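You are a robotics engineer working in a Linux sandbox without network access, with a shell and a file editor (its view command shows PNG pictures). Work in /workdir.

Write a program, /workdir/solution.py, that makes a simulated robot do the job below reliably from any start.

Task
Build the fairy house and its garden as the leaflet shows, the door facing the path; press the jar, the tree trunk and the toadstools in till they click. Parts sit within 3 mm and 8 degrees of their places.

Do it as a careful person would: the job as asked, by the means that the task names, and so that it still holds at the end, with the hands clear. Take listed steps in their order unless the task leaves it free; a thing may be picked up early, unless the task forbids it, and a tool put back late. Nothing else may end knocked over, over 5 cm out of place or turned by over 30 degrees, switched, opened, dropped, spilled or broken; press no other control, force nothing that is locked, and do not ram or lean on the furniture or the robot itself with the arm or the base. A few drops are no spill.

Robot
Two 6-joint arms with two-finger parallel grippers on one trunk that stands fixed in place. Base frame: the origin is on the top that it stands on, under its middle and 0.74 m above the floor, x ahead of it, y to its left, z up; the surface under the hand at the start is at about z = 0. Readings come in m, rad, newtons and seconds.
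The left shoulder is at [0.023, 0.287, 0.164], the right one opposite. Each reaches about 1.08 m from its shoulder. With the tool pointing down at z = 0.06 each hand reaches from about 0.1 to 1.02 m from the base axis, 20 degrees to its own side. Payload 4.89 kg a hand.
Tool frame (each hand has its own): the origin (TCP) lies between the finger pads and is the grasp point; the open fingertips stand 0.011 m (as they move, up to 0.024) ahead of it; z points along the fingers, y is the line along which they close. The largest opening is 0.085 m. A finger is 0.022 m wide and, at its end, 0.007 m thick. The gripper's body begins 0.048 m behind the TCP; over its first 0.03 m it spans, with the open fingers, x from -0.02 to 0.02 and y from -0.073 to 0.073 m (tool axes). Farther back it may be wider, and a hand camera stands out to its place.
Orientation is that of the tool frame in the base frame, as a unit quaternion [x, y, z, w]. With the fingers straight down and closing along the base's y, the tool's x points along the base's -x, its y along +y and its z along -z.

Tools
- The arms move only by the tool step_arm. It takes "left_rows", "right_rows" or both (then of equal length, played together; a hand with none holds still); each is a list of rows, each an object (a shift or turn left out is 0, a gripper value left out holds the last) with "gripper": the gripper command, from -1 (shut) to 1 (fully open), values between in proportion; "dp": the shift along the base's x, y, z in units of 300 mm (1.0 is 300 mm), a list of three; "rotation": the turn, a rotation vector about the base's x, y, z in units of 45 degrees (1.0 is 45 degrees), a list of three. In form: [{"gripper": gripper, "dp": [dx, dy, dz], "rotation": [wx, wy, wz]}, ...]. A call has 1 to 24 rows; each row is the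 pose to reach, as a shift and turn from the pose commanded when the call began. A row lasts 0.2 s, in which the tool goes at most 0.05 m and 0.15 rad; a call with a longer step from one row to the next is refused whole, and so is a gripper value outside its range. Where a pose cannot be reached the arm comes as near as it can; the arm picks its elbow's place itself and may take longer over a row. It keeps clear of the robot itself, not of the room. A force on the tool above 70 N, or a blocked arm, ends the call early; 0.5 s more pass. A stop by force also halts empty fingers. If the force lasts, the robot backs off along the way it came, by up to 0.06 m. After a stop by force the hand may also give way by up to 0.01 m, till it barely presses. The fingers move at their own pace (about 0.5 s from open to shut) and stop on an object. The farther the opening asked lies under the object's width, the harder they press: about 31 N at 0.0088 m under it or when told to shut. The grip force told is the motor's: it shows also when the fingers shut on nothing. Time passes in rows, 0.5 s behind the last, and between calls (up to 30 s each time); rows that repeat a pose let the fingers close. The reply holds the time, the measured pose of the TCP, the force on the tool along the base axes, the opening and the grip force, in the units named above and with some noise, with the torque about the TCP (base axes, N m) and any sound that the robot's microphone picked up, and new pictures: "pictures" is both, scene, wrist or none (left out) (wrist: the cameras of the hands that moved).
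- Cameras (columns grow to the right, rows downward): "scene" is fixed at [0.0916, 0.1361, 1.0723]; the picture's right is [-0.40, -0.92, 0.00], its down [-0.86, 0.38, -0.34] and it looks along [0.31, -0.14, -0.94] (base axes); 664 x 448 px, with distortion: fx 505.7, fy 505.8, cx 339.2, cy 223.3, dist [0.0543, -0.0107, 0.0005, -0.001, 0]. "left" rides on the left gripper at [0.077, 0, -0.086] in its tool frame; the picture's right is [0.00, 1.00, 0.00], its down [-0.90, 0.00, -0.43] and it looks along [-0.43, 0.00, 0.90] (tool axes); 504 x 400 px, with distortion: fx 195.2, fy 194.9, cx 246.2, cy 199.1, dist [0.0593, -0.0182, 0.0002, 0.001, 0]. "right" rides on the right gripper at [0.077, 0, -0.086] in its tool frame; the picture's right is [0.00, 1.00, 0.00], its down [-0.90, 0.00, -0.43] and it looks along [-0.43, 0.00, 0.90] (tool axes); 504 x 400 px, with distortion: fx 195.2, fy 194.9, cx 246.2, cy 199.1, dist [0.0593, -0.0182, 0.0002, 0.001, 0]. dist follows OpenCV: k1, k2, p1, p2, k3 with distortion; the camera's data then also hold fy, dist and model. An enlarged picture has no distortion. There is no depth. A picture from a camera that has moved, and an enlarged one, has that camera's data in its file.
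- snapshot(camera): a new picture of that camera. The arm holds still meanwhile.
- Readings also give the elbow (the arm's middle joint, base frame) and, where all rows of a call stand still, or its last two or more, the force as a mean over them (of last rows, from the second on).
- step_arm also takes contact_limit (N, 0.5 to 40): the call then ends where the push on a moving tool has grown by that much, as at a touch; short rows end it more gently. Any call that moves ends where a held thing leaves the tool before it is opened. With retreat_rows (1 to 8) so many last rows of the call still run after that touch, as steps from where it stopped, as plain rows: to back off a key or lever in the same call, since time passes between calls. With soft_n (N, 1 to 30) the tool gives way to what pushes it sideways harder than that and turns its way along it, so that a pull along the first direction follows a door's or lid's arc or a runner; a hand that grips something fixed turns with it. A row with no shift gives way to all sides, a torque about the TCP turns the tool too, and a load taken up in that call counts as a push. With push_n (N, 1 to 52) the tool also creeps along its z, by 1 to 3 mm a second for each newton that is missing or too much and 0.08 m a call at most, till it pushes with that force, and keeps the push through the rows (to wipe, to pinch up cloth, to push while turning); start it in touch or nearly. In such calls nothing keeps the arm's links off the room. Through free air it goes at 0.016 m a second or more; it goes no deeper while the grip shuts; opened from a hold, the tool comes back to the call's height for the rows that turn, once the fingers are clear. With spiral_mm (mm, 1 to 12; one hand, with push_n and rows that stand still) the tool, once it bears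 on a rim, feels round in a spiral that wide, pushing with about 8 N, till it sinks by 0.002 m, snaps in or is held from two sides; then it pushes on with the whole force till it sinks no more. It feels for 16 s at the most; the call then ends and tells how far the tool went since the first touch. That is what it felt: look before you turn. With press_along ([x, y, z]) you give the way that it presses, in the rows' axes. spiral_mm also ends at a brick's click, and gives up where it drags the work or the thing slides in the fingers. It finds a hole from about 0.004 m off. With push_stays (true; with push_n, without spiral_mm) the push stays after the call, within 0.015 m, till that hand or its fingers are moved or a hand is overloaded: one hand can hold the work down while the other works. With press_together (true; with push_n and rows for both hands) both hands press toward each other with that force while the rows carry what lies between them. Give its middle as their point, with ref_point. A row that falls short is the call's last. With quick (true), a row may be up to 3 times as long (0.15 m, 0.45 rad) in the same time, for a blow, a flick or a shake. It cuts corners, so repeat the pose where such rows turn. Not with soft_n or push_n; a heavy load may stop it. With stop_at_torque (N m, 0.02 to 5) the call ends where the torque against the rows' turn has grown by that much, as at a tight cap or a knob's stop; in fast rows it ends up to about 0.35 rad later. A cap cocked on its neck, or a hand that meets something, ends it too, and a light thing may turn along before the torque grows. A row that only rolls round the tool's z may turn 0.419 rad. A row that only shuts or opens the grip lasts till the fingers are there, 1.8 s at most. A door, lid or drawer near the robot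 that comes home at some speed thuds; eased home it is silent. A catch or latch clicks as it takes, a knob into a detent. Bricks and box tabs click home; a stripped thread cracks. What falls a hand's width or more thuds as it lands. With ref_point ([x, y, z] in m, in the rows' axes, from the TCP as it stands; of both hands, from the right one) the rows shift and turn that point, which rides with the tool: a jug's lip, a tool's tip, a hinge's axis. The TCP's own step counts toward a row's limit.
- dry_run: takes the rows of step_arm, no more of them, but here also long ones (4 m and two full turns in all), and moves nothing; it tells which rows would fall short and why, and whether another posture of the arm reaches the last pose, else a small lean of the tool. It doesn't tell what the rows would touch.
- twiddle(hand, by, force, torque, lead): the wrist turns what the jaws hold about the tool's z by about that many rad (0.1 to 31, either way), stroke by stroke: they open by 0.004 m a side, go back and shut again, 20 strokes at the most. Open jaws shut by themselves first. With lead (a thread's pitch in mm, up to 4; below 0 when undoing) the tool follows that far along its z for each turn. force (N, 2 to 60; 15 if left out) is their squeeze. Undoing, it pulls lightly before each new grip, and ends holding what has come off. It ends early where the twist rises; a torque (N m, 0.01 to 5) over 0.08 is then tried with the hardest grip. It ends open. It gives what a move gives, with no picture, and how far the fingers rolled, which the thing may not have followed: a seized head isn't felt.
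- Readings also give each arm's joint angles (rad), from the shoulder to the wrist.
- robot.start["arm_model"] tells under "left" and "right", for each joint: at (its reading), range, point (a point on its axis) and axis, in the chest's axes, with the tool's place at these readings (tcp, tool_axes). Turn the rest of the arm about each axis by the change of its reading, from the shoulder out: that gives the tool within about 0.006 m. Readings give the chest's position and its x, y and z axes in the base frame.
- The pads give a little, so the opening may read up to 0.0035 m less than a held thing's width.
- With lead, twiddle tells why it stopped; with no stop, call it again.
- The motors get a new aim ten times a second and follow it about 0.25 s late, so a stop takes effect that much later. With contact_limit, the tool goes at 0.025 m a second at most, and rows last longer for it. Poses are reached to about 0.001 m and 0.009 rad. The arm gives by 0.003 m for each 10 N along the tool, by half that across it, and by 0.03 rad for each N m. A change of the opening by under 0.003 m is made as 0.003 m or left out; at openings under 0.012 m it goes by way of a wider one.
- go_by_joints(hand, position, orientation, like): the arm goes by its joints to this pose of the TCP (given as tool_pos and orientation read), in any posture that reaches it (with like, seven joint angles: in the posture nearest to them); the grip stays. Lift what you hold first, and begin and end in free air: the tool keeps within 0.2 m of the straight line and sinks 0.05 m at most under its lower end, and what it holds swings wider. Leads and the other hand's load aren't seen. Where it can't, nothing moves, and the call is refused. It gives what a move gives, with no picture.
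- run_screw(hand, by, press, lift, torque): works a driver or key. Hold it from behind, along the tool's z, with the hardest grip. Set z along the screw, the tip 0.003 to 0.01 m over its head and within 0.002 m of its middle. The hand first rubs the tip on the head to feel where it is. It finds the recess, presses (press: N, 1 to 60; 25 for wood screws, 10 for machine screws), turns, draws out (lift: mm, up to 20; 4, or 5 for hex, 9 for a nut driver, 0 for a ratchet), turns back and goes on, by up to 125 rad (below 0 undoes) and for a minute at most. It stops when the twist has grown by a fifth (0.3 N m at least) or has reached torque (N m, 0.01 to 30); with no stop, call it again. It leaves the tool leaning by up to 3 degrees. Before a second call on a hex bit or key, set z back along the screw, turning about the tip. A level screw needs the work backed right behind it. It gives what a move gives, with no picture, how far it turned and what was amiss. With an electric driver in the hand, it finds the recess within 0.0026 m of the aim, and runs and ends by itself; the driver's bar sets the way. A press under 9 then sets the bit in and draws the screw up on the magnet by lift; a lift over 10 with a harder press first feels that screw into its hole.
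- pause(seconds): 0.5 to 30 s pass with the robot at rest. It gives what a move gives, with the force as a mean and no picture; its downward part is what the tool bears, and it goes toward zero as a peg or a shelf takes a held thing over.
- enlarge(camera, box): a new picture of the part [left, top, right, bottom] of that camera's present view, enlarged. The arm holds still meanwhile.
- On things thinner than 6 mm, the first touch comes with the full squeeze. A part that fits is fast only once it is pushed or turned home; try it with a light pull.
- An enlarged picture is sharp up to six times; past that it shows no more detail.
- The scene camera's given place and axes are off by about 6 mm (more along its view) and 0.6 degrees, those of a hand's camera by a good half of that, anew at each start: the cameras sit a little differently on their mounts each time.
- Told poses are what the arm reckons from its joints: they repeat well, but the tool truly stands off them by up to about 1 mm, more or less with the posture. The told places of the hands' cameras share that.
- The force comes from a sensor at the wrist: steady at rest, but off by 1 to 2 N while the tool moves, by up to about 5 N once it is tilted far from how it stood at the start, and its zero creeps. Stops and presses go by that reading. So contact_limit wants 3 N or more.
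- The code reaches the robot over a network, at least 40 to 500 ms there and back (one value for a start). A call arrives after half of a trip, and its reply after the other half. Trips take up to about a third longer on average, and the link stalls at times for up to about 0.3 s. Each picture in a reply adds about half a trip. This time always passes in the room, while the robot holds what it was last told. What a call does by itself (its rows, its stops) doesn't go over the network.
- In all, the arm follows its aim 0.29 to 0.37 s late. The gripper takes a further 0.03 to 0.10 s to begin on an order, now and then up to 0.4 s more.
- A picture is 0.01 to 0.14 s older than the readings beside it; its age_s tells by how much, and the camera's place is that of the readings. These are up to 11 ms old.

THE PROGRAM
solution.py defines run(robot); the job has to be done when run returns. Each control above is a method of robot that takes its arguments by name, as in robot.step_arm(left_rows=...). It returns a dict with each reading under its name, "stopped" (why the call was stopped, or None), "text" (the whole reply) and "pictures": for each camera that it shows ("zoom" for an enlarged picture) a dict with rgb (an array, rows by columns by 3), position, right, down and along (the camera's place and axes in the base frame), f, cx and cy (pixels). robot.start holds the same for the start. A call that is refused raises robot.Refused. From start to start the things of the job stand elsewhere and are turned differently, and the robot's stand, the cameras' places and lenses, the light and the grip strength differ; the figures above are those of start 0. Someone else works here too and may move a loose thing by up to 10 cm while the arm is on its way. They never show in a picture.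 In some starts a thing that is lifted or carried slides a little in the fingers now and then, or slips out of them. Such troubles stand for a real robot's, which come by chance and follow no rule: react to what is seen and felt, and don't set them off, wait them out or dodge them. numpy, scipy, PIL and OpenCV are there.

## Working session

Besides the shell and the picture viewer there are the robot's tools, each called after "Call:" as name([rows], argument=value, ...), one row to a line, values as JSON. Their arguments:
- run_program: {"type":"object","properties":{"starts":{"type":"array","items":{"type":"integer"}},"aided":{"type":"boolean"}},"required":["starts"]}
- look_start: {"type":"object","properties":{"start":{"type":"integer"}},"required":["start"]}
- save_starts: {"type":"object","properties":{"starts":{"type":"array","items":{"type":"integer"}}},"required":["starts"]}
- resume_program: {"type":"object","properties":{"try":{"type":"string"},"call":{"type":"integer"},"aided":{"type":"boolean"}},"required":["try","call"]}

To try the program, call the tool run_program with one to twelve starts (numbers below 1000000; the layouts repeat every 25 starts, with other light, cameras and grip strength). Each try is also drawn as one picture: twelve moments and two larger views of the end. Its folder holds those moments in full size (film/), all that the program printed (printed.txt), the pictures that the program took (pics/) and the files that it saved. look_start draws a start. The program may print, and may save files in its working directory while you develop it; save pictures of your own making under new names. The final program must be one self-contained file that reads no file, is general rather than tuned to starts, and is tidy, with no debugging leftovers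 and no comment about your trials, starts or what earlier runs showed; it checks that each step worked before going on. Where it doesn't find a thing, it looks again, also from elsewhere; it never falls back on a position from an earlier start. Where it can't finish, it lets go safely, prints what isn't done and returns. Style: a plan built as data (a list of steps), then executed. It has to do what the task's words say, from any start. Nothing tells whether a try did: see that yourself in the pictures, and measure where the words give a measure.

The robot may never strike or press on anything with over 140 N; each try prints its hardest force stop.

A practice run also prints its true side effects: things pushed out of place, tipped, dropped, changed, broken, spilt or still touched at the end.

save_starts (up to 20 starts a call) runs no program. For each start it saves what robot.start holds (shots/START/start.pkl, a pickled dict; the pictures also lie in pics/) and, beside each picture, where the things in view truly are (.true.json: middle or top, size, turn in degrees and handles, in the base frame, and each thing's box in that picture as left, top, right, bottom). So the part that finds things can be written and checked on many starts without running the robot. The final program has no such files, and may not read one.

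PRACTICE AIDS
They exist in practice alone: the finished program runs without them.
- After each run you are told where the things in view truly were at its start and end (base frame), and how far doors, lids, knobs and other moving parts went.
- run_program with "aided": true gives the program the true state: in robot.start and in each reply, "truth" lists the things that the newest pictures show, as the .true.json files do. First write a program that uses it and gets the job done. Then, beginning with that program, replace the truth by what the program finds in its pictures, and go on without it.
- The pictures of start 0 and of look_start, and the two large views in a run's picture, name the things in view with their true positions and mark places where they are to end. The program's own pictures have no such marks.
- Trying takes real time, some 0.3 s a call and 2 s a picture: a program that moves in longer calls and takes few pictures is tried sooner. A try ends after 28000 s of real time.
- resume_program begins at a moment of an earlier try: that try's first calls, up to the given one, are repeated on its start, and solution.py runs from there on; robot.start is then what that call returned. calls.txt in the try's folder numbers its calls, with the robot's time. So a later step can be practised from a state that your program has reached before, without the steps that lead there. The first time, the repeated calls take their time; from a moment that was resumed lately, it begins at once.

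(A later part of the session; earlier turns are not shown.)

View /workdir/runs/038_start152/film.png

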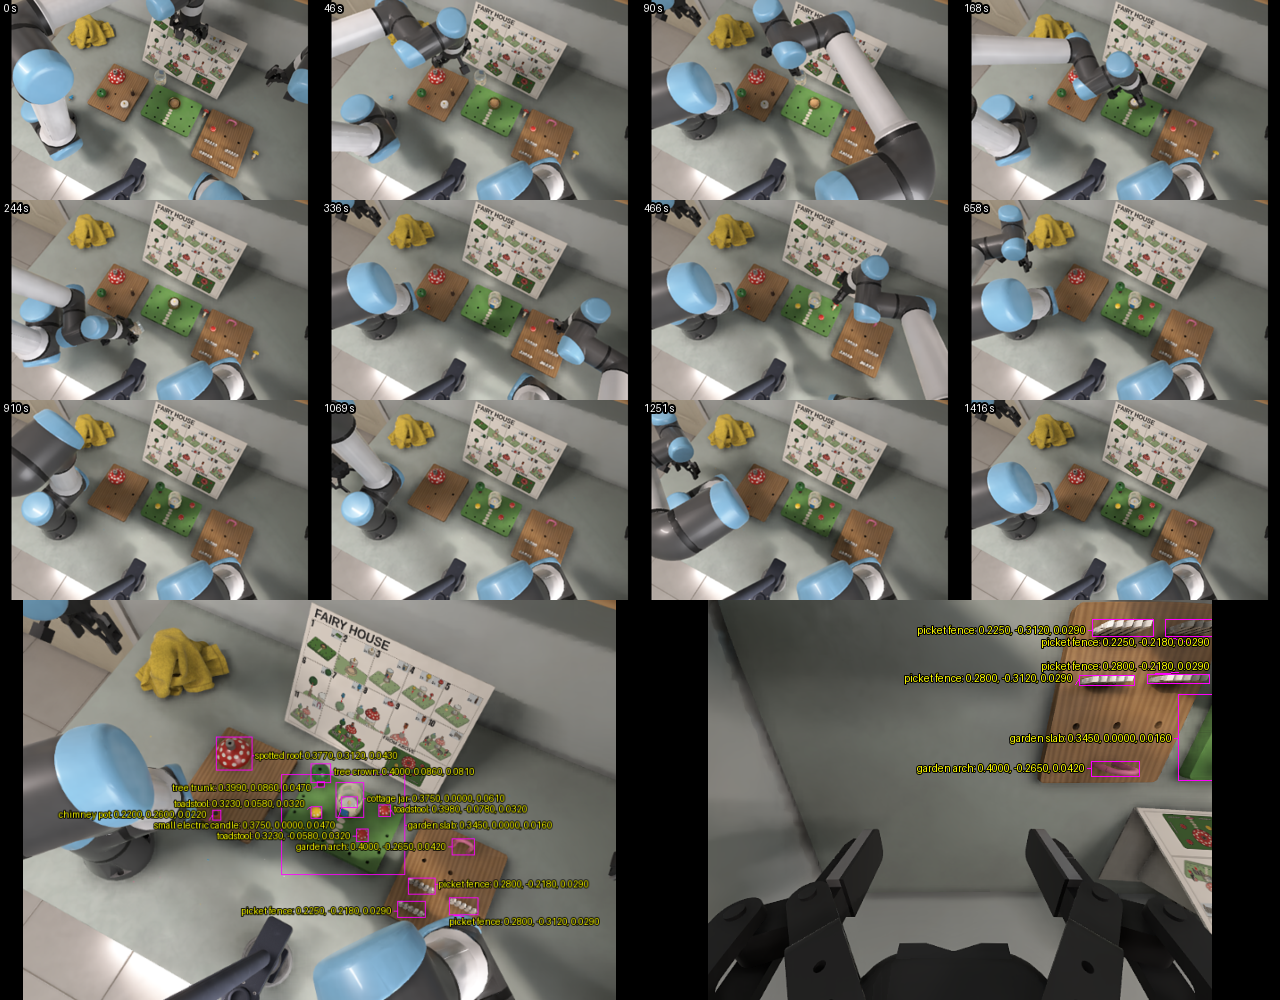

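```bash
cd /workdir; ls runs/038_start152 runs/038_start152/pics | head -20; ls runs/038_start152/pics | wc -l; grep -n "" runs/038_start152/calls.txt | sed -n 290,400p | cut -c1-150; cat src/20_arm.py src/30_room.py
```

```text
runs/038_start152:
calls.txt
film
film.png
pics
printed.txt
solution.py

runs/038_start152/pics:
000_left.json
000_left.png
000_right.json
000_right.png
000_scene.json
000_scene.png
014_zoom.json
014_zoom.png
016_zoom.json
016_zoom.png
019_zoom.json
422
290:290 554.5 s step_arm
291:291 555.8 s step_arm
292:292 557.6 s step_arm
293:293 559.5 s step_arm
294:294 559.8 s enlarge
295:295 560.3 s enlarge
296:296 561.8 s step_arm
297:297 564.5 s step_arm
298:298 565.6 s step_arm
299:299 566.7 s step_arm
300:300 567.9 s step_arm
301:301 569.0 s step_arm
302:302 570.1 s step_arm
303:303 571.2 s step_arm
304:304 572.3 s step_arm
305:305 573.4 s step_arm
306:306 574.5 s step_arm
307:307 575.9 s step_arm
308:308 578.0 s step_arm
309:309 579.9 s step_arm
310:310 581.4 s step_arm
311:311 581.6 s enlarge
312:312 585.1 s step_arm
313:313 585.4 s enlarge
314:314 589.2 s step_arm
315:315 589.5 s enlarge
316:316 592.4 s step_arm
317:317 592.6 s enlarge
318:318 595.6 s step_arm
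319:319 599.4 s step_arm
320:320 603.0 s step_arm
321:321 603.2 s enlarge
322:322 604.7 s step_arm
323:323 608.4 s step_arm
324:324 609.7 s step_arm
325:325 611.3 s step_arm
326:326 614.3 s step_arm
327:327 614.5 s enlarge
328:328 615.1 s enlarge
329:329 616.7 s step_arm
330:330 620.4 s step_arm
331:331 621.7 s step_arm
332:332 623.7 s step_arm
333:333 625.7 s step_arm
334:334 627.0 s step_arm
335:335 627.2 s enlarge
336:336 630.8 s step_arm
337:337 631.0 s enlarge
338:338 636.4 s step_arm
339:339 636.6 s enlarge
340:340 639.2 s step_arm
341:341 639.5 s enlarge
342:342 658.3 s step_arm
343:343 662.2 s step_arm
344:344 665.9 s step_arm
345:345 666.1 s enlarge
346:346 667.6 s step_arm
347:347 671.1 s step_arm
348:348 672.5 s step_arm
349:349 673.8 s step_arm
350:350 675.6 s step_arm
351:351 679.4 s step_arm
352:352 682.9 s step_arm
353:353 686.8 s step_arm
354:354 688.3 s step_arm
355:355 688.5 s enlarge
356:356 691.9 s step_arm
357:357 692.2 s enlarge
358:358 695.6 s step_arm
359:359 695.9 s enlarge
360:360 699.4 s step_arm
361:361 699.7 s enlarge
362:362 704.3 s step_arm
363:363 704.5 s enlarge
364:364 707.1 s step_arm
365:365 707.3 s enlarge
366:366 711.2 s step_arm
367:367 711.5 s enlarge
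368:368 714.7 s step_arm
369:369 714.9 s enlarge
370:370 733.4 s step_arm
371:371 735.8 s step_arm
372:372 736.0 s enlarge
373:373 737.5 s step_arm
374:374 740.8 s step_arm
375:375 742.9 s step_arm
376:376 744.2 s step_arm
377:377 745.9 s step_arm
378:378 748.7 s step_arm
379:379 752.6 s step_arm
380:380 754.1 s step_arm
381:381 754.3 s enlarge
382:382 757.3 s step_arm
383:383 757.5 s enlarge
384:384 760.5 s step_arm
385:385 760.8 s enlarge
386:386 765.2 s step_arm
387:387 765.5 s enlarge
388:388 768.5 s step_arm
389:389 771.4 s step_arm
390:390 773.9 s step_arm
391:391 774.2 s enlarge
392:392 777.8 s step_arm
393:393 780.9 s step_arm
394:394 781.2 s enlarge
395:395 784.4 s step_arm
396:396 784.6 s enlarge
397:397 787.4 s step_arm
398:398 787.6 s enlarge
399:399 799.8 s step_arm
400:400 802.1 s step_arm
# ---------------------------------------------------------------- arms and grippers

SHOULDER = np.array([0.06, -0.42, 0.164])      # of the right arm; the left arm is its mirror image
UPPER_ARM, FOREARM, WRIST_SIDE, WRIST_STEP, WRIST_TO_TCP = 0.425, 0.392, 0.134, 0.1, 0.242
NEAREST_WRIST = 0.16                            # from the vertical through the shoulder
JOINT_RANGES = np.array([(-2.05, 2.05), (-1.55, 1.9), (0.3, 2.84), (-1.1, 4.7), (0.3, 2.53), (-3.0, 3.0)])
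MIRROR = {"right": np.diag([1.0, 1, 1, 1]), "left": np.diag([1.0, -1, 1, 1])}
OTHER = {"right": "left", "left": "right"}
WIDEST = 0.085
CRAMPED = 0.28                                  # nearer to a shoulder than this, the fingers cannot point straight down
UNDER_A_SHOULDER = 0.19                         # nearer than this, the hand has to get out sideways before it rises far
CAMERA = shift(0.077, 0, -0.0855) @ turn("y", -25.65) @ turn("z", 90)

# Balls (x, y, z, radius) round the parts of an arm; the heel is the forearm's end beyond the first wrist joint.
Body = namedtuple("Body", "root elbow links heel hand")


def from_shoulders(places):
    return np.hypot(places[..., 0] - SHOULDER[0], np.abs(places[..., 1]) + SHOULDER[1])


def arm_plane(swing):
    """The forward and the sideways direction of the plane in which the arm bends."""
    cos, sin = np.cos(swing), np.sin(swing)
    return np.stack([cos, sin, 0 * cos], -1), np.stack([-sin, cos, 0 * cos], -1)


def joints_for(hand, tools, spare=0.0):
    """The joint angles for tool poses; not-a-number where a pose takes a joint to within `spare` of its end."""
    tools = MIRROR[hand] @ tools @ MIRROR[hand]
    x, z = tools[..., :3, 0], tools[..., :3, 2]
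    wrist = tools[..., :3, 3] - WRIST_TO_TCP * z - SHOULDER
    with np.errstate(invalid="ignore"):
        out = norm(wrist[..., :2], axis=-1)
        out = np.where(out > NEAREST_WRIST + spare / 8, out, np.nan)
        swing = np.arctan2(wrist[..., 1], wrist[..., 0]) - np.arcsin(WRIST_SIDE / out)
        ahead, side = arm_plane(swing)
        lean = np.arctan2(-np.sum(z * ahead, -1), -z[..., 2])
        step = np.cos(lean)[..., None] * ahead - np.sin(lean)[..., None] * UP
        reach = wrist - WRIST_STEP * step
        far, high = np.sum(reach * ahead, -1), reach[..., 2]
        elbow = np.arccos((far ** 2 + high ** 2 - UPPER_ARM ** 2 - FOREARM ** 2) / (2 * UPPER_ARM * FOREARM))
        lift = np.arctan2(far, high) - np.arctan2(FOREARM * np.sin(elbow), UPPER_ARM + FOREARM * np.cos(elbow))
        roll = np.arctan2(np.sum(x * np.cross(step, z), -1), -np.sum(x * step, -1))
        joints = np.stack([swing, lift, elbow, lift + elbow - lean, np.arccos(np.sum(z * side, -1)), roll], -1)
    within = ((joints >= JOINT_RANGES[:, 0] + spare) & (joints <= JOINT_RANGES[:, 1] - spare)).all(axis=-1)
    return np.where(within[..., None], joints, np.nan)


def posture(hand, joints):
    """The tool poses and the arm's body for some sets of joint angles."""
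    swing, lift, elbow, bend, sway, roll = joints.T[..., None]
    ahead, side = arm_plane(swing[:, 0])
    upper = np.sin(lift) * ahead + np.cos(lift) * UP
    fore = np.sin(lift + elbow) * ahead + np.cos(lift + elbow) * UP
    lean = lift + elbow - bend
    step = np.cos(lean) * ahead - np.sin(lean) * UP
    z = np.cos(sway) * side - np.sin(sway) * (np.cos(lean) * UP + np.sin(lean) * ahead)
    x = np.sin(roll) * np.cross(step, z) - np.cos(roll) * step
    y = np.cross(z, x)
    base = SHOULDER + 0 * z
    knee = base + UPPER_ARM * upper + FOREARM * fore
    wrist = knee + WRIST_SIDE * side + WRIST_STEP * step
    tcp = wrist + WRIST_TO_TCP * z
    tools = np.tile(np.eye(4), (len(z), 1, 1))
    tools[:, :3] = np.stack([x, y, z, tcp], -1)

    def balls(*rods):
        chain = [np.c_[a + t * (b - a), np.full(len(z), r)] for a, b, r, n in rods for t in np.linspace(0, 1, n)]
        return np.stack(chain, axis=1) @ MIRROR[hand]

    return MIRROR[hand] @ tools @ MIRROR[hand], Body(
        root=balls((base - 0.13 * UP, base + 0.02 * UP, 0.06, 5),
                   (base + 0.038 * side, base + 0.158 * side, 0.06, 4),
                   (base + 0.138 * side, base + 0.138 * side + UPPER_ARM * upper, 0.05, 14)),
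        elbow=balls((knee - FOREARM * fore, knee - 0.27 * fore, 0.045, 4)),
        links=balls((knee - 0.23 * fore, knee - 0.03 * fore, 0.042, 6),
                    (knee - 0.013 * side, knee + 0.127 * side, 0.04, 5),
                    (wrist - 0.11 * step, wrist + 0.01 * step, 0.04, 4),
                    (wrist - 0.02 * z, tcp - 0.14 * z, 0.04, 4)),
        heel=balls((knee + 0.025 * fore, knee, 0.06, 1)),
        hand=balls((tcp - 0.115 * z, tcp - 0.09 * z, 0.04, 2),
                   (tcp - 0.07 * z - 0.055 * y, tcp - 0.07 * z + 0.055 * y, 0.02, 4),
                   (tcp - 0.05 * y, tcp + 0.05 * y, 0.015, 4), (tcp, tcp, 0.033, 1),
                   (tcp + 0.08 * x - 0.093 * z, tcp, 0.025, 1)))


def apart(balls, others):
    """The least distance between two sets of balls."""
    between = norm(balls[..., :, None, :3] - others[..., None, :, :3], axis=-1)
    return (between - balls[..., :, None, 3] - others[..., None, :, 3]).min(axis=(-1, -2))


def fingertip(opening):
    """How far the fingertips stand ahead of the TCP."""
    return float(np.sqrt(0.0571 ** 2 - (opening / 2 - 0.005) ** 2)) - 0.0321


def skin(xs, ys, zs, pitch):
    """Points on the faces of a box, and on those of its mirror image on the other finger's side."""
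    axes = [np.linspace(a, b, int(np.ceil(abs(b - a) / pitch)) + 1) for a, b in (xs, ys, zs)]
    points = np.array(list(product(*axes)))
    points = points[((points == points.min(axis=0)) | (points == points.max(axis=0))).any(axis=1)]
    return [points, points * (1, -1, 1)]


Gripper = namedtuple("Gripper", "fingers body pieces")


@lru_cache(maxsize=None)
def gripper(opening):
    """Points on the fingers and on the rest of the hand, and the pieces that its own camera sees."""
    inner, tip = opening / 2, fingertip(opening)
    fingers = (skin((-0.011, 0.011), (inner, inner + 0.0075), (tip - 0.006, tip), 0.004)
               + skin((-0.011, 0.011), (inner, inner + 0.015), (tip - 0.038, tip - 0.008), 0.005))
    links = (skin((-0.016, 0.016), (inner, inner + 0.03), (tip - 0.055, tip - 0.042), 0.01)
             + skin((-0.02, 0.02), (0.0, 0.04 + opening / 2.6), (-0.08, -0.045), 0.012))
    camera = skin((0.062, 0.094), (0.0, 0.022), (-0.112, -0.078), 0.012)
    barrel = [np.c_[0.044 * circle(24), np.full(24, z)] for z in np.linspace(-0.15, -0.078, 7)]
    return Gripper(np.vstack(fingers), np.vstack(links + camera + barrel), [Piece("hand", p) for p in fingers + links])


# ---------------------------------------------------------------- what the arms must keep clear of

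CELL, MAP_CORNER, MAP_SIZE = 0.002, np.array([-0.3, -0.9]), (600, 950)
NEAREST_WALL, WALL_BEHIND_LEAFLET, SIDE_WALL = 0.685, 0.225, -0.69
SHELF_DEPTH, SHELF_HEIGHT = 0.235, 0.585
ABOVE_LEAFLET, ABOVE_PARTS, PERCH = 0.28, 0.115, 0.075
CAMERA_POLE = np.array([(x, 0.0, z, 0.06) for x in (-0.03, 0.02) for z in np.arange(0, 1.0, 0.06)])
FINGER_ROOM, UNDER_FINGERS = (0.002, 0.004, 0.006, 0.010), 0.0005
SPARE = 0.006                                   # the arm stays only where it has this much more room than it needs
UNDERSIDE = np.array([direction(a, lean) for a in range(0, 360, 45) for lean in (90, 135)] + [-UP])


class Relief:
    """A height map of the given things.  Whatever stays above it can also rise straight up."""

    def __init__(self, things):
        self.heights = np.zeros(MAP_SIZE, np.float32)
        self.grown = {0: self.heights}
        for thing in things:
            for piece in thing.pieces:
                if piece.faces is None:
                    self.add(piece, thing.pose)

    def add(self, piece, pose):
        corners = (moved(pose, piece.points)[:, :2] - MAP_CORNER) / CELL
        low = np.clip(np.floor(corners.min(axis=0)), 0, MAP_SIZE).astype(int)
        high = np.clip(np.ceil(corners.max(axis=0)) + 1, 0, MAP_SIZE).astype(int)
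        window = slice(low[0], high[0]), slice(low[1], high[1])
        planes = piece.planes @ inv(pose)
        room = -(np.moveaxis(np.mgrid[window], 0, -1) * CELL + MAP_CORNER) @ planes[:, :2].T - planes[:, 3]
        upper = planes[:, 2] > 1e-6
        top = (room[..., upper] / planes[upper, 2]).min(axis=-1)
        bottom = (room[..., ~upper] / np.minimum(planes[~upper, 2], -1e-6)).max(axis=-1)
        self.heights[window] = np.maximum(self.heights[window], np.where(bottom <= top, top, 0))

    def at(self, points, margin=0.0):
        """The greatest height within a margin of each point."""
        cells = round(margin / CELL)
        if cells not in self.grown:
            disc = np.hypot(*np.mgrid[-cells:cells + 1, -cells:cells + 1]) <= cells + 0.45
            self.grown[cells] = cv2.dilate(self.heights, disc.astype(np.uint8))
        index = np.clip(np.rint((points[..., :2] - MAP_CORNER) / CELL).astype(int), 0, np.subtract(MAP_SIZE, 1))
        return self.grown[cells][index[..., 0], index[..., 1]]

    def below(self, points, margin, height):
        """Whether each set of points keeps a margin to the sides and a height above everything."""
        return (points[..., 2] >= self.at(points, margin) + height).all(axis=-1)


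class Room:
    """The things whose places are known, the walls, and the robot itself."""

    def __init__(self, things):
        self.things = {thing.name: thing for thing in things}
        self.parts = [thing for thing in things if thing.kind not in SUPPORTS]
        self.slab, self.leaflet = self.things["slab"], self.things["leaflet"]
        self.held = None
        self.resting_arm = {}
        self.reliefs = {}
        self.random, self.whim = np.random.default_rng(0), 0.0

    def whims(self, count):
        """Chance costs that grow with each setback, so that a new attempt differs from the last."""
        return self.whim * self.random.random(count)

    def known(self, but=None):
        return [thing for thing in self.things.values() if thing.pose is not None and thing is not but]

    def missing(self):
        return [part for part in self.parts if part.pose is None and part is not self.held]

    def neighbours(self, thing):
        """The loose parts that may be in the way of fingers that reach for a thing, the nearest first."""
        gaps = {part: norm(part.centre - thing.centre) - part.radius - thing.radius
                for part in self.known(thing) if part in self.parts and not part.built}
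        return sorted((part for part in gaps if gaps[part] < 0.03), key=gaps.get)

    def relief_of(self, things):
        key = b"".join(thing.pose.tobytes() for thing in things)
        if key not in self.reliefs:
            self.reliefs = dict(list(self.reliefs.items())[-2:])
            self.reliefs[key] = Relief(things)
        return self.reliefs[key]

    def relief(self, but=None):
        return self.relief_of(self.known(but))

    def ground(self, place):
        """What a part at a place may rest on: the supports or, high up, what has been built."""
        perched = place[2] > PERCH
        return self.relief_of([thing for thing in self.known() if thing.kind in SUPPORTS or thing.built and perched])

    def settled(self, thing, pose):
        """The pose of a lying part with a slight gap between it and the ground taken out."""
        points = moved(pose, thing.points)
        above = np.min(points[:, 2] - self.ground(points[0]).at(points))
        return shift(z=-above) @ pose if pose[2, 2] < 0.9 and abs(above) < 0.0022 else pose

    def reachable(self, hand, tools, spare=0.0):
        """Whether the arm can take each tool pose, clear of the robot, the walls, the shelf and the things."""
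        joints = joints_for(hand, tools, 8 * spare)
        free = ~np.isnan(joints[:, 0])
        if free.any():
            body = posture(hand, joints[free])[1]
            wall = max(NEAREST_WALL, 0 if self.leaflet.pose is None else self.leaflet.pose[0, 3] + WALL_BEHIND_LEAFLET)
            x, y, z, radius = np.moveaxis(np.hstack(body) + (0, 0, 0, spare), -1, 0)
            shelf = (x + radius > wall - SHELF_DEPTH) & (z + radius > SHELF_HEIGHT)
            good = ~(shelf | (x + radius > wall - 0.02) | (y - radius < SIDE_WALL)).any(axis=1)
            good &= apart(np.hstack([body.links, body.hand]), body.root) > 0.037 + spare
            good &= apart(np.hstack(body[1:]), self.resting_arm[OTHER[hand]]) > 0.066 + spare
            good &= apart(np.hstack(body[1:]), CAMERA_POLE) > 0.034 + spare
            good &= apart(body.root, CAMERA_POLE) > 0.03 + spare
            low = np.hstack([body.elbow, body.links, body.heel])[:, :, None]
            under = (low[..., :3] + low[..., 3:] * UNDERSIDE).reshape(len(low), -1, 3)
            free[free] = good & self.relief().below(under, 0.018 + spare, 0.014 + spare)
        return free

    def finger_room(self, hand, tools, opening, but=None, spare=SPARE):
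        """The sideways room that the fingers have in each tool pose; 0 where they cannot come down to it."""
        fingers, body, _ = gripper(round(opening, 3))
        relief = self.relief(but)
        free = ~np.isnan(joints_for(hand, tools)[:, 0])
        free[free] = relief.below(moved(tools[free], fingers), FINGER_ROOM[0], UNDER_FINGERS)
        free[free] = relief.below(moved(tools[free], body), 0.006, 0.005)
        for lift in (0, 0.04, 0.08):
            tested = free & ((lift < 0.05) | (from_shoulders(tools[:, :3, 3]) > UNDER_A_SHOULDER))
            free[tested] = self.reachable(hand, shift(z=lift) @ tools[tested], spare)
        room = np.zeros(len(tools))
        points = moved(tools[free], fingers)
        room[free] = np.max([margin * relief.below(points, margin, UNDER_FINGERS) for margin in FINGER_ROOM], axis=0)
        return room

    def aloft(self, hand, tools, opening, load=None, spare=0.0):
        """Whether the hand, with the points of what it carries, is well clear of everything in each pose."""
        points = moved(tools, np.vstack(gripper(round(opening, 3))[:2] + (() if load is None else (load,))))
        floor = ABOVE_LEAFLET if self.leaflet.pose is None else ABOVE_PARTS if self.missing() else 0
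        free = self.relief().below(points, 0.016, 0.015) & (points[..., 2].min(axis=-1, initial=1) > floor)
        free[free] = self.reachable(hand, tools[free], spare)
        return free

    def hover(self, hand, tool, opening, load=None):
        """The lowest pose straight above a tool pose in which the hand is well clear of everything."""
        tools = np.array([shift(z=height) @ tool for height in np.arange(0.016, 0.3, 0.004)])
        for tool in tools[self.aloft(hand, tools, opening, load)]:
            return shift(z=0.002) @ tool
        raise Setback("there is no room for the hand above the place")

    def in_sight(self, hand, tools, target, radius):
        """Whether the arms leave the hand's camera a free view of a ball, from each of some reachable tool poses."""
        along = np.linspace(0, 0.9, 10)[:, None]
        cone = target + along * ((tools @ CAMERA)[:, None, :3, 3] - target)
        cone = np.dstack([cone, np.broadcast_to(min(radius, 0.03) * (1 - along), (len(tools), 10, 1))])
        arm = np.hstack(posture(hand, joints_for(hand, tools))[1][:-1])
        return (apart(cone, arm) > 0) & (apart(cone, self.resting_arm[OTHER[hand]]) > 0)

    def free_spots(self, thing, count):
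        """Level places, well apart, where the thing can be put down with the most room round it."""
        relief, middle = self.relief(thing), self.slab.centre
        spots = np.array(list(product(np.arange(0.18, self.leaflet.pose[0, 3], 0.015),
                                      middle[1] + np.arange(-0.36, 0.36, 0.015), [0.0])))
        spots[:, 2] = relief.at(spots)
        radii = np.arange(0.004, 0.11, 0.008)
        rises = relief.at(spots[:, None, None] + radii[:, None, None] * np.c_[circle(48), np.zeros(48)], 0.004)
        rises = rises - spots[:, 2, None, None]
        level = (np.abs(rises[:, radii < thing.radius + 0.01]) < 0.001).all(axis=(1, 2)) & (spots[:, 2] < 0.025)
        level &= from_shoulders(spots) > CRAMPED
        crowding = np.clip(rises.max(axis=2) / 0.03, 0, 1) @ (0.004 / radii)
        cost = 3 * crowding + 2 * norm(spots - thing.centre, axis=1) + 2 * norm(spots - middle, axis=1)
        chosen = []
        for spot in spots[level][np.argsort(cost[level])]:
            if len(chosen) < count and all(norm(spot - other) > 0.05 for other in [thing.centre, *chosen]):
                chosen.append(spot)
        return chosen
```

```bash
cd /workdir/runs/038_start152; sed -n 400,440p calls.txt | awk '{printf "%s:%s:%s ", $1,$2,substr($4,1,1)}'; echo; cat pics/345_zoom.json; python3 - <<'EOF'
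import cv2,numpy as np,glob
ids=[311,313,321,327,328,335,337,345,355,357,367,369,372,381,383,391,394,396,398]
ims=[]
for i in ids:
    im=cv2.imread(f'pics/{i:03d}_zoom.png')
    if im is None: print('no',i); continue
    im=cv2.resize(im,(302,240),interpolation=cv2.INTER_AREA); cv2.putText(im,str(i),(3,16),0,0.6,(0,0,255),2); ims.append(im)
while len(ims)%5: ims.append(ims[0]*0)
cv2.imwrite('/workdir/dev/a.png',np.vstack([np.hstack(ims[k:k+5]) for k in range(0,len(ims),5)]))
EOF
cd /workdir; for r in runs/0*_start{2,27,52,77,102,127}; do [ -f $r/log.txt ] && { echo $r; grep -i bird $r/log.txt | cut -c1-170 | head -14; }; done 2>/dev/null | tail -n 50
```

```text
400:802.1:s 401:806.0:s 402:806.2:e 403:809.2:s 404:809.5:e 405:812.5:s 406:812.7:e 407:817.0:s 408:817.3:e 409:820.9:s 410:821.1:e 411:824.7:s 412:825.0:e 413:827.8:s 414:828.0:e 415:830.2:s 416:830.5:e 417:843.8:s 418:846.5:s 419:850.5:s 420:850.8:e 421:854.4:s 422:854.6:e 423:857.3:s 424:857.5:e 425:861.4:s 426:861.7:e 427:866.2:s 428:866.4:e 429:868.5:s 430:868.8:e 431:871.5:s 432:871.8:e 433:874.3:s 434:874.5:e 435:888.6:s 436:891.2:s 437:895.0:s 438:895.3:e 439:898.2:s 440:898.5:e 
no 311
no 328
no 335
no 337
no 345
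no 367
no 372
no 381
no 383
no 391
no 394
no 396
no 398
 772.4 PLAN bird #408 left cost 7.0 w 13 open 27/27 lean 2/90 to [399.5, 86.3, 106.0] tilt 0 dir -32 yaw -60 SEAT
 779.8 track bird pic 99 sup 0.84 moved [0.2, -0.3, 0.0] | err [0.4, -0.4, -0.5] true tilt 88 yaw 154.0
runs/028_start102
  79.0     hunch bird 0.64 [185.0, 450.2, 8.2] tilt 107 dir 13 yaw 81
  79.0 mapped bird [185.0, 450.2, 8.2] tilt 107 dir 13 yaw 81
runs/030_start102
  83.8     hunch bird 0.65 [184.5, 449.6, 9.1] tilt 107 dir 13 yaw 82
  83.8 mapped bird [184.5, 449.6, 9.1] tilt 107 dir 13 yaw 82
 747.7 examine bird pic 100 0.83 [184.6, 450.1, 8.5] tilt 107 dir 15 yaw -138 True | err [0.6, -0.9, 0.5] true tilt 107 yaw -130.0
 747.7 PLAN bird #434 left cost 4.1 w 22 open 36/36 lean 51/51 to [240.0, 195.4, 26.5] tilt 107 dir 15 yaw -138 
 775.8 track bird pic 101 sup 0.97 moved [0.7, 0.5, -0.0] | err [1.3, -0.4, 0.5] true tilt 107 yaw -130.0
 800.5 examine bird pic 103 0.73 [239.1, 198.2, 26.7] tilt 110 dir 10 yaw -125 True | err [0.1, -0.8, 0.7] true tilt 110 yaw -125.0
 800.5 PLAN bird #453 left cost 3.2 w 14 open 28/28 lean 0/26 to [300.0, 195.4, 25.8] tilt 84 dir 30 yaw -43 
 810.6 track bird pic 104 sup 0.90 moved [-1.3, -0.6, 0.0] | err [-1.2, -1.4, 0.7] true tilt 110 yaw -125.0
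 848.0     hunch bird 0.84 [246.2, 181.4, 26.3] tilt 88 dir 66 yaw 154
 856.7 examine bird pic 112 0.82 [246.5, 181.4, 26.8] tilt 88 dir 65 yaw 154 True | err [-0.5, 0.4, -0.2] true tilt 88 yaw 154.0
 856.7 PLAN bird #481 left cost 7.2 w 12 open 26/26 lean 2/90 to [398.7, 86.7, 106.0] tilt 0 dir -40 yaw -60 SEAT
 870.0 track bird pic 113 sup 0.99 moved [0.1, -0.7, 0.0] | err [-0.5, -0.3, -0.2] true tilt 88 yaw 154.0
 885.9 in_hand bird pic 114 sup 0.86 foot moved [-0.0, 0.8, -1.0] rot 1 belief | err [-1.2, -0.5, -0.0]  seen | err [-1.4, 0.4, -1.1] true tilt 1 yaw -62.0
 903.6 examine bird pic 117 0.89 [397.7, 87.3, 107.0] tilt 0 dir 173 yaw -62 True | err [-1.3, -0.7, 1.0] true tilt 1 yaw -62.0
runs/031_start102
  84.4     hunch bird 0.65 [184.4, 449.7, 8.8] tilt 107 dir 14 yaw 82
  84.4 mapped bird [184.4, 449.7, 8.8] tilt 107 dir 14 yaw 82
 584.1 examine bird pic 79 0.83 [184.5, 450.2, 8.6] tilt 107 dir 15 yaw -139 True | err [0.5, -0.8, 0.6] true tilt 107 yaw -130.0
 584.1 PLAN bird #330 left cost 4.1 w 22 open 36/36 lean 51/51 to [240.0, 195.9, 26.6] tilt 107 dir 15 yaw -139 
 614.3 track bird pic 80 sup 0.97 moved [0.6, 0.4, -0.0] | err [1.1, -0.4, 0.6] true tilt 107 yaw -130.0
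 639.0 examine bird pic 82 0.74 [239.7, 198.4, 26.7] tilt 110 dir 11 yaw -123 True | err [0.7, -0.6, 0.7] true tilt 110 yaw -124.0
 639.0 PLAN bird #349 left cost 3.2 w 14 open 28/28 lean 0/26 to [300.0, 195.9, 25.8] tilt 84 dir 30 yaw -43 
 649.5 track bird pic 83 sup 0.89 moved [-1.5, -0.8, 0.0] | err [-0.8, -1.5, 0.7] true tilt 110 yaw -124.0
 657.0   ! pick_up the fingers closed to 10 mm on the bird, which is not as planned
 657.0   ! transfer the fingers closed to 10 mm on the bird, which is not as planned
 684.3     hunch bird 0.77 [238.4, 183.9, 26.5] tilt 105 dir 51 yaw -154
 693.5 examine bird pic 91 0.75 [238.7, 184.1, 26.6] tilt 105 dir 50 yaw -141 True | err [-0.3, 0.1, -0.4] true tilt 105 yaw -141.0
 693.5 PLAN bird #376 left cost 3.0 w 14 open 28/28 lean 1/20 to [300.0, 195.5, 26.0] tilt 84 dir 60 yaw 88 
 706.3 track bird pic 92 sup 0.98 moved [-0.0, -1.2, 0.0] | err [-0.3, -1.1, -0.4] true tilt 105 yaw -141.0
runs/037_start127
  85.7     hunch bird 0.67 [186.4, 449.0, 8.4] tilt 102 dir 9 yaw 82
  85.7 mapped bird [186.4, 449.0, 8.4] tilt 102 dir 9 yaw 82
 608.4 examine bird pic 81 0.85 [185.4, 450.2, 8.5] tilt 107 dir 15 yaw -140 True | err [1.4, -0.8, 0.5] true tilt 107 yaw -130.0
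 608.4 PLAN bird #338 left cost 2.7 w 22 open 36/36 lean 34/34 to [360.0, 195.3, 26.5] tilt 107 dir -105 yaw 100 
 635.4 track bird pic 82 sup 0.88 moved [-0.4, 0.2, -0.0] | err [1.0, -0.6, 0.5] true tilt 107 yaw -130.0
 661.1 examine bird pic 84 0.76 [362.7, 195.2, 26.6] tilt 109 dir -108 yaw 117 True | err [-0.3, 0.2, 0.6] true tilt 110 yaw 117.0
 661.1 PLAN bird #357 left cost 3.1 w 14 open 28/28 lean 1/26 to [300.0, 195.3, 25.8] tilt 84 dir -90 yaw -162 
 669.4 track bird pic 85 sup 0.90 moved [0.1, -0.1, -0.0] | err [-0.3, 0.1, 0.6] true tilt 110 yaw 117.0
 676.5   ! pick_up the fingers closed to 10 mm on the bird, which is not as planned
 676.5   ! transfer the fingers closed to 10 mm on the bird, which is not as planned
 700.8     hunch bird 0.77 [338.0, 214.1, 26.9] tilt 101 dir 128 yaw -125
 709.4 examine bird pic 93 0.78 [338.0, 213.9, 26.9] tilt 101 dir 127 yaw -125 True | err [1.0, -0.1, -0.1] true tilt 101 yaw -125.0
 709.4 PLAN bird #383 left cost 2.0 w 14 open 28/28 lean 3/20 to [300.0, 255.0, 26.3] tilt 84 dir 120 yaw -160 
 720.0 track bird pic 94 sup 0.94 moved [0.0, 0.1, -0.0] | err [1.0, -0.0, -0.1] true tilt 101 yaw -125.0cat: pics/345_zoom.json: No such file or directory
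[ WARN:0@0.016] global loadsave.cpp:275 findDecoder imread_('pics/311_zoom.png'): can't open/read file: check file path/integrity
[ WARN:0@0.049] global loadsave.cpp:275 findDecoder imread_('pics/328_zoom.png'): can't open/read file: check file path/integrity
[ WARN:0@0.049] global loadsave.cpp:275 findDecoder imread_('pics/335_zoom.png'): can't open/read file: check file path/integrity
[ WARN:0@0.049] global loadsave.cpp:275 findDecoder imread_('pics/337_zoom.png'): can't open/read file: check file path/integrity
[ WARN:0@0.049] global loadsave.cpp:275 findDecoder imread_('pics/345_zoom.png'): can't open/read file: check file path/integrity
[ WARN:0@0.070] global loadsave.cpp:275 findDecoder imread_('pics/367_zoom.png'): can't open/read file: check file path/integrity
[ WARN:0@0.080] global loadsave.cpp:275 findDecoder imread_('pics/372_zoom.png'): can't open/read file: check file path/integrity
[ WARN:0@0.080] global loadsave.cpp:275 findDecoder imread_('pics/381_zoom.png'): can't open/read file: check file path/integrity
[ WARN:0@0.080] global loadsave.cpp:275 findDecoder imread_('pics/383_zoom.png'): can't open/read file: check file path/integrity
[ WARN:0@0.080] global loadsave.cpp:275 findDecoder imread_('pics/391_zoom.png'): can't open/read file: check file path/integrity
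[ WARN:0@0.080] global loadsave.cpp:275 findDecoder imread_('pics/394_zoom.png'): can't open/read file: check file path/integrity
[ WARN:0@0.080] global loadsave.cpp:275 findDecoder imread_('pics/396_zoom.png'): can't open/read file: check file path/integrity
[ WARN:0@0.080] global loadsave.cpp:275 findDecoder imread_('pics/398_zoom.png'): can't open/read file: check file path/integrity
```

View /workdir/dev/a.png

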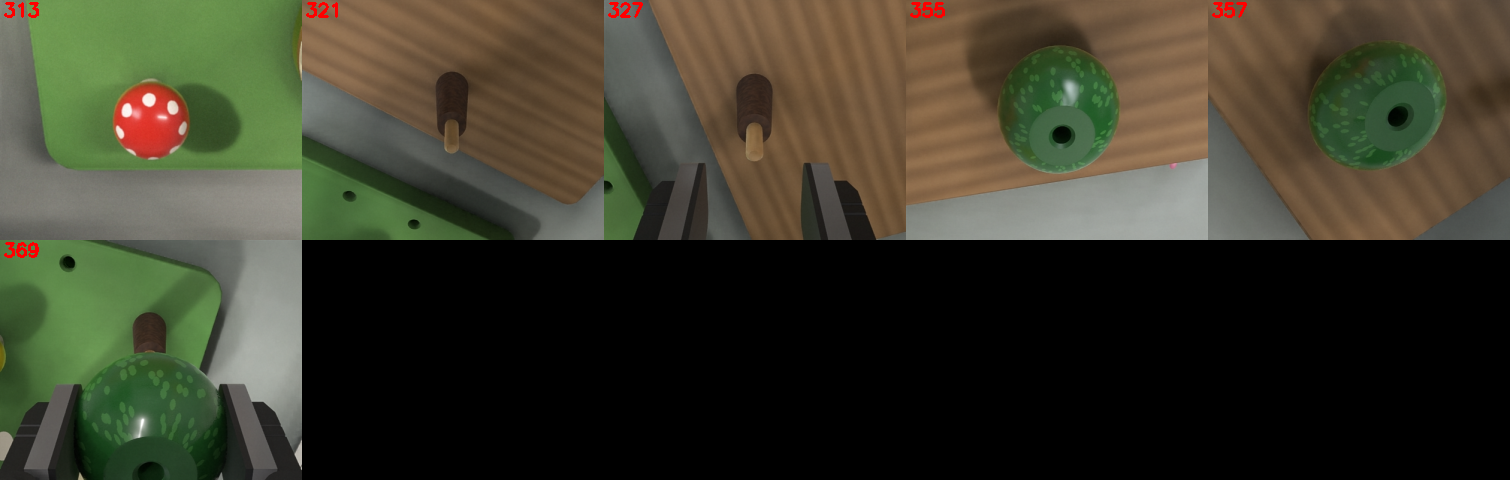

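```bash
cd /workdir/runs/038_start152; cat pics/313_zoom.json; echo; python3 - <<'EOF'
import cv2,numpy as np,glob
files=sorted(glob.glob('pics/*_zoom.png')); calls=[int(l.split()[0]) for l in open('calls.txt') if 'enlarge' in l]
print(len(files),len(calls))
m=dict(zip(calls,files))
ids=[311,313,315,317,321,327,328,335,337,339,341,345,355,357,367,369,372,381,383,391,394,396,398,402,404]
ims=[]
for i in ids:
    im=cv2.imread(m[i])
    im=cv2.resize(im,(302,240),interpolation=cv2.INTER_AREA); cv2.putText(im,str(i),(3,16),0,0.6,(0,0,255),2); ims.append(im)
while len(ims)%5: ims.append(ims[0]*0)
cv2.imwrite('/workdir/dev/a.png',np.vstack([np.hstack(ims[k:k+5]) for k in range(0,len(ims),5)]))
EOF
```

```text
{"position": [0.2982, -0.0778, 0.2282], "right": [0.0019, 1.0, 0.0005], "down": [0.7575, -0.0017, 0.6528], "along": [0.6528, -0.0009, -0.7575], "f": 974.2, "cx": 253.1, "cy": 435.7, "age_s": 0.076}
208 208
```

View /workdir/dev/a.png

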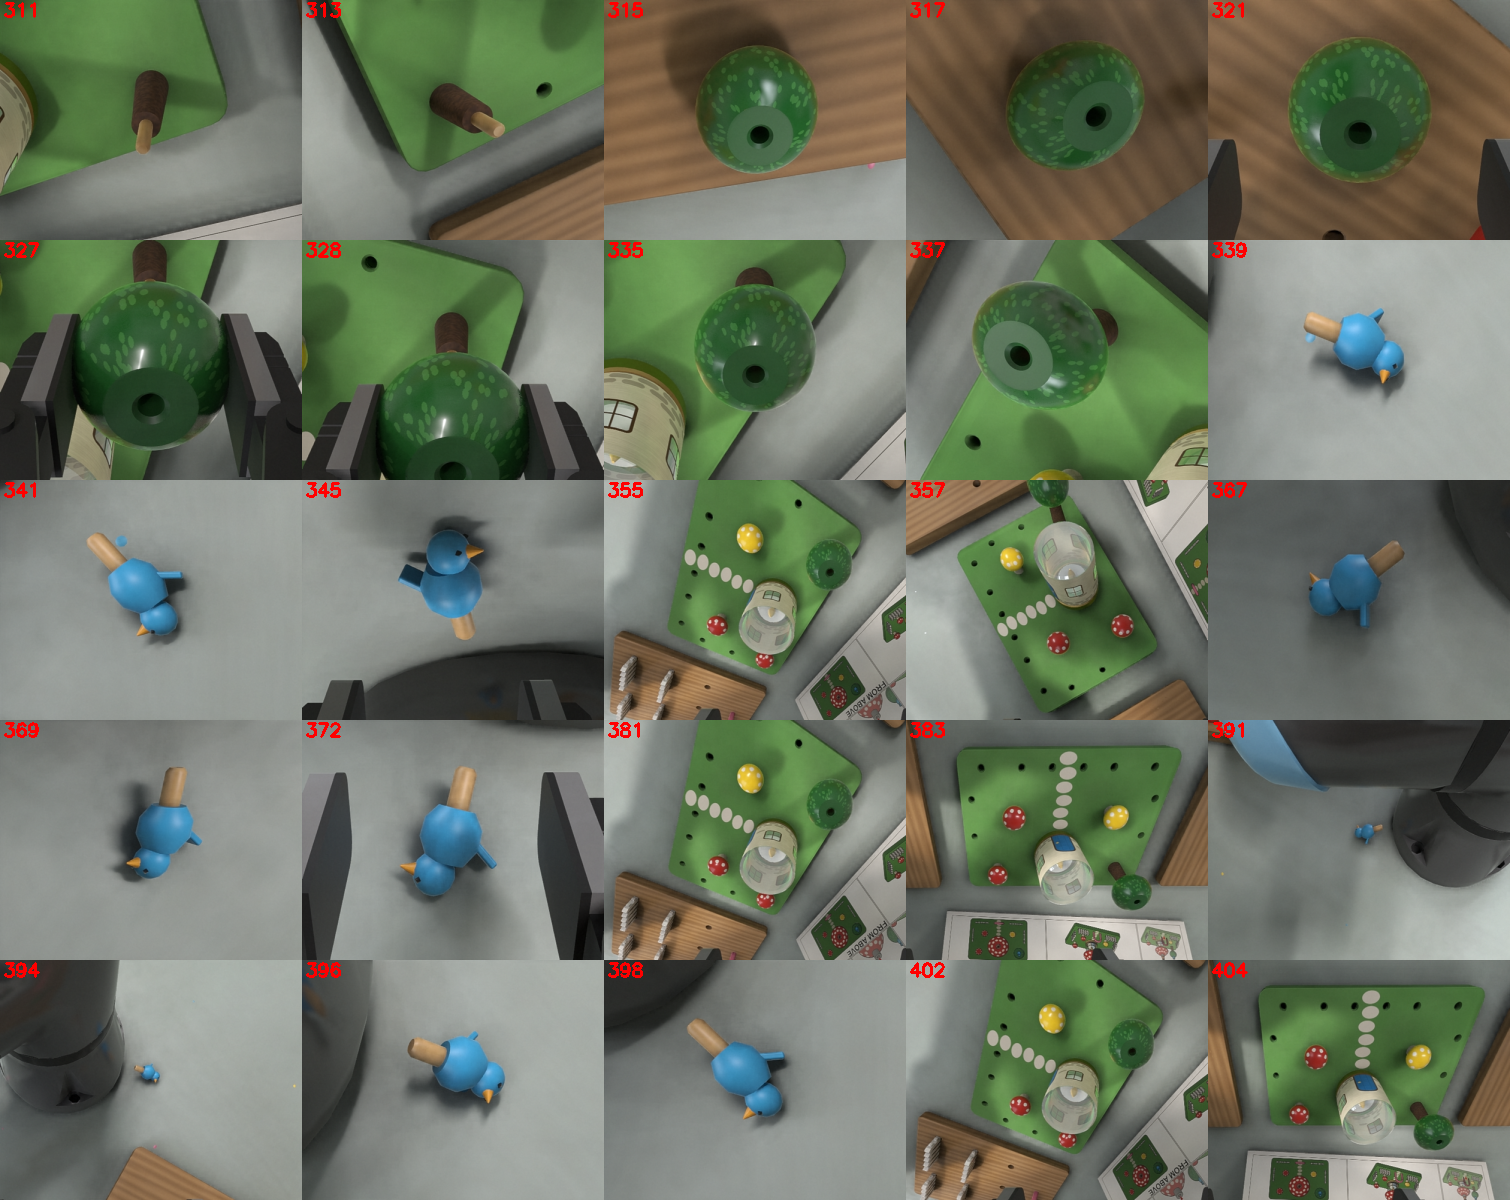

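```bash
cd /workdir; cat src/40_motion.py; cat dev/s64.py; cat dev/mkresume.py
```

```text
# ---------------------------------------------------------------- moving the arms

PARKED = {"left": shift(0.38, 0.58, 0.27) @ tool_facing(0), "right": shift(0.38, -0.52, 0.27) @ tool_facing(0)}
OVER_THE_LEAFLET = 0.286    # the height at which the open fingers pass over it, and the wrist under the shelf
ROW_SHIFT, ROW_TURN, ROWS_A_CALL = 0.04, 0.135, 20
TOUCH = 4.5                 # newtons
GIVE = 0.0003               # how far the arm gives under a push along the tool, per newton


def line(start, end, step=ROW_SHIFT):
    """Evenly spaced poses after `start`, up to `end`."""
    offset, spin = gap(start, end)
    count = int(max(1, np.ceil(norm(offset) / step), np.ceil(norm(spin) / ROW_TURN)))
    return between(start, end, np.arange(1, count + 1) / count)


def swing(hand, start, end):
    """Poses after `start`, up to `end`, for an even motion of the joints, if both are within reach."""
    first, last = joints_for(hand, np.array([start, end]))
    if np.isnan(first + last).any():
        return line(start, end)

    def poses(count):
        return posture(hand, np.linspace(first, last, count + 1))[0]

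    trial = poses(12)
    longest = max(max(norm(offset) / ROW_SHIFT, norm(spin) / ROW_TURN) for offset, spin in map(gap, trial, trial[1:]))
    return poses(int(np.ceil(max(12 * longest, np.abs(last - first).max() / 0.2, 1))))[1:]


def raised(pose, height):
    return shift(z=max(0.0, height - pose[2, 3])) @ pose


class Arms:
    """Moves one arm at a time while the other is parked."""

    def __init__(self, robot, room):
        self.robot, self.room = robot, room
        self.reading = robot.start
        self.active, self.stops = None, []
        self.load = None                # points of the part in the active hand, in the tool's frame
        self.idle_force = np.zeros(3)
        self.clicks = 0
        for hand, pose in PARKED.items():
            room.resting_arm[hand] = np.hstack(posture(hand, joints_for(hand, pose[None]))[1])[0]

    def tool(self, hand):
        pose = shift(*self.reading[hand + "_tool_pos"])
        pose[:3, :3] = Rotation.from_quat(self.reading[hand + "_orientation"]).as_matrix()
        return pose

    def opening(self, hand):
        return float(np.clip(self.reading[hand + "_width"], 0, WIDEST))

    def above(self, hand, pose):
        return self.tool(hand)[2, 3] - pose[2, 3]

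    def send(self, hand, rows, **options):
        """Runs one call, and tells why it was stopped, if it was.  After a pop, no part counts as clicked in."""
        try:
            self.reading = self.robot.step_arm(**{hand + "_rows": rows}, **options)
        except self.robot.Refused as refusal:
            raise Setback(f"the robot refused a move ({refusal})") from refusal
        heard = "".join(said for said in self.reading["text"].splitlines() if said.startswith("heard"))
        self.clicks += "snap" in heard or "click" in heard
        for part in self.room.parts if "pop" in heard else ():
            part.clicked = False
        return self.reading["stopped"]

    def run(self, hand, poses, **options):
        """Goes through some poses, and tells why the arm stopped on the way, if it did."""
        for part in np.array_split(poses, int(np.ceil(len(poses) / ROWS_A_CALL))):
            rows = [{"dp": list(offset / 0.3), "rotation": list(spin / (np.pi / 4))}
                    for offset, spin in (gap(self.tool(hand), pose) for pose in part)]
            if stopped := self.send(hand, rows + rows[-1:], **options):
                return stopped
            if norm(gap(self.tool(hand), part[-1])[0]) > 0.008:
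                raise Setback("the arm fell short of its aim")
        return None

    def follow(self, hand, poses):
        """Moves through free air."""
        if stopped := self.run(hand, poses):
            raise Setback(stopped)

    def straight(self, hand, pose, step=ROW_SHIFT):
        self.follow(hand, line(self.tool(hand), pose, step))

    def lower(self, hand, pose):
        """Goes down to a pose until something is touched, slowly at the end; gives the height still to go."""
        self.idle_force = np.array(self.reading[hand + "_force"])
        near = shift(z=min(0.014, self.above(hand, pose))) @ pose
        self.run(hand, np.r_[line(self.tool(hand), near, 0.005), line(near, pose, 0.002)], contact_limit=TOUCH)
        return self.above(hand, pose)

    def press(self, hand, force, travel):
        """Presses straight down, step by step, up to a force or a travel; after a click only lightly."""
        start, aim, clicks = self.tool(hand)[:3, 3], np.zeros(3), self.clicks
        for _ in range(20):
            felt, gone = self.reading[hand + "_force"] - self.idle_force, self.tool(hand)[:3, 3] - start
            lacking = (force if self.clicks == clicks else min(force, 2 * TOUCH)) - felt[2]
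            if lacking < 0 or -gone[2] > travel:
                break
            step = np.r_[np.clip((GIVE * felt[:2] - gone[:2]) / 2, -MM, MM), -min(GIVE * lacking + MM, 0.0025)]
            aim = aim + step
            if self.send(hand, [{"dp": list(step / 0.3)}]):
                return
        self.send(hand, [{"dp": list((self.tool(hand)[:3, 3] - start - aim) / 0.3)}])

    def feel_for_hole(self, hand):
        self.send(hand, [{}] * 5, push_n=2 * TOUCH, press_along=[0, 0, -1], spiral_mm=4)

    def grip(self, hand, opening):
        if abs(opening - self.opening(hand)) > 0.002:
            self.send(hand, [{"gripper": float(np.clip(2 * opening / WIDEST - 1, -1, 1))}])

    def route(self, hand, start, end):
        """The lowest free way: straight up, across, straight down.  None if there is none."""
        for height in np.arange(min(start[2, 3], end[2, 3]), 0.46, 0.025):
            a, b = raised(start, height), raised(end, height)
            if not self.room.reachable(hand, np.r_[line(start, a), line(end, b)]).all():
                continue
            for across in (line(a, b), swing(hand, a, b)):
                finely = np.concatenate([[a]] + [line(p, q, 0.014) for p, q in zip([a, *across], across)])
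                if self.room.aloft(hand, finely, self.opening(hand), self.load if hand == self.active else None).all():
                    legs = [(start, line(start, a)), (a, across), (b, line(b, end))]
                    return [poses for first, poses in legs if not np.allclose(first, poses[-1], atol=3e-4)]
        return None

    def way(self, hand, start, end):
        """A route, if need be by way of the middle of the arm's reach."""
        if (legs := self.route(hand, start, end)) is not None:
            return legs
        for x, height in product((0.38, 0.3), (0.26, 0.32)):
            middle = MIRROR[hand] @ shift(x, -0.16, height) @ tool_facing(0) @ MIRROR[hand]
            halves = self.route(hand, start, middle), self.route(hand, middle, end)
            if None not in halves:
                return halves[0] + halves[1]
        return None

    def take(self, hand):
        if self.active not in (None, hand):
            self.park()
        self.active = hand

    def go(self, hand, end):
        """Moves to a pose; out of a corner the arm first goes back by its last few stops."""
        self.take(hand)
        here, legs = self.tool(hand), []
        for stop in [here, *self.stops[:4]]:
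            if (back := self.route(hand, here, stop)) is not None:
                here, legs = stop, legs + back
                if (onward := self.way(hand, here, end)) is not None:
                    self.stops.insert(0, end)
                    for poses in legs + onward:
                        self.follow(hand, poses)
                    return
        raise Setback("there is no free way for the arm")

    def park(self):
        if self.active:
            self.go(self.active, PARKED[self.active])
            self.active, self.stops = None, []

    def clear_the_table(self):
        """Parks both arms; a hand may start behind the leaflet, so it goes over it."""
        for hand, parked in PARKED.items():
            for pose in (raised(self.tool(hand), OVER_THE_LEAFLET), raised(parked, OVER_THE_LEAFLET), parked):
                self.straight(hand, pose)


from s24 import *
import time
np.set_printoptions(linewidth=200,suppress=True)
class Rb: start={}
def go(run,pic,name,whim=0):
    room=room_at(run,pic); arms=Arms(Rb,room); pl=Planner(arms); th=room.things[name]; arms.active='left'; room.whim=whim
    step=[s for s in PLAN if s.name==th.name][0]
    seat=room.slab.pose @ shift(*np.r_[step.at, step.height] * MM); goals=[seat@turn('z',y) for y in ANY_TURN]
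    t=time.time(); m=pl.plan(th,goals); print(run,th.centre.round(3),'dir %.0f'%heading(th.pose[:3,2]),'t %.1f'%(time.time()-t))
    if m:
        T=th.pose@m.grip; print('  ',m.hand,'cost %.1f w %.1f open %.0f'%(m.cost,m.family.width*1000,m.pick_opening*1000),'lean %.0f toward %.0f'%(angle(T[:3,2],-UP),heading(-T[:3,2])),'closing %.0f'%heading(T[:3,1]),m.end[:3,3].round(3))
    t=time.time()
    try:
        h,a,b=pl.shove(th); print('   shove az %.0f'%heading(b[:3,3]-a[:3,3]),h,a[:3,3].round(3),b[:3,3].round(3),'lean %.0f toward %.0f'%(angle(a[:3,2],-UP),heading(-a[:3,2])),'t %.1f'%(time.time()-t))
    except Setback as e: print('  ',e,'t %.1f'%(time.time()-t))
if __name__=='__main__':
    go('031_start114',94,'chimney pot'); go('027_start64',104,'chimney pot');go('026_start39',91,'chimney pot');go('035_start114',12,'chimney pot');go('031_start118',123,'chimney pot')
"""mkresume.py RUN PIC FIRST LAST -> dev/resume.py ; resume at the call number printed"""
import sys,pickle,json,numpy as np
run,pic,first,last=sys.argv[1],int(sys.argv[2]),sys.argv[3],sys.argv[4]
R=pickle.load(open(f'/workdir/runs/{run}/rec.pkl','rb'))['rec']; r=R[pic-1]
mounts={x['hand']:(np.linalg.inv(x['told'])@x['camera']).tolist() for x in R[:pic]}
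lens={h:{k:json.load(open(f'/workdir/runs/{run}/pics/000_{h}.json'))[k] for k in ('f','cx','cy')} for h in ('left','right')}
open('/workdir/dev/resume.py','w').write(f'''
def _prep(self):
    P={ {n:None if p is None else p.tolist() for n,k,p in r['things']} }
    for n,p in P.items(): self.room.things[n].pose=None if p is None else np.array(p)
    self.finder.eyes.mounts={{h:np.array(m) for h,m in {mounts}.items()}}
    self.arms.robot.start=dict(self.arms.robot.start,pictures={lens})
    self.arms.active={r['hand']!r}
    names=[s.name for s in PLAN]
    for s in PLAN[:names.index({first!r})]: t=self.room.things[s.name]; t.built=True; t.clicked=s.clicks
    _b=self.build
    self.build=lambda s: None if self.room.things[s.name].built or names.index(s.name)>names.index({last!r}) else _b(s)
    self.inspect=lambda: []; self.mend=lambda s: None
Builder.prepare=_prep
''')
print('call',r['n'])
```

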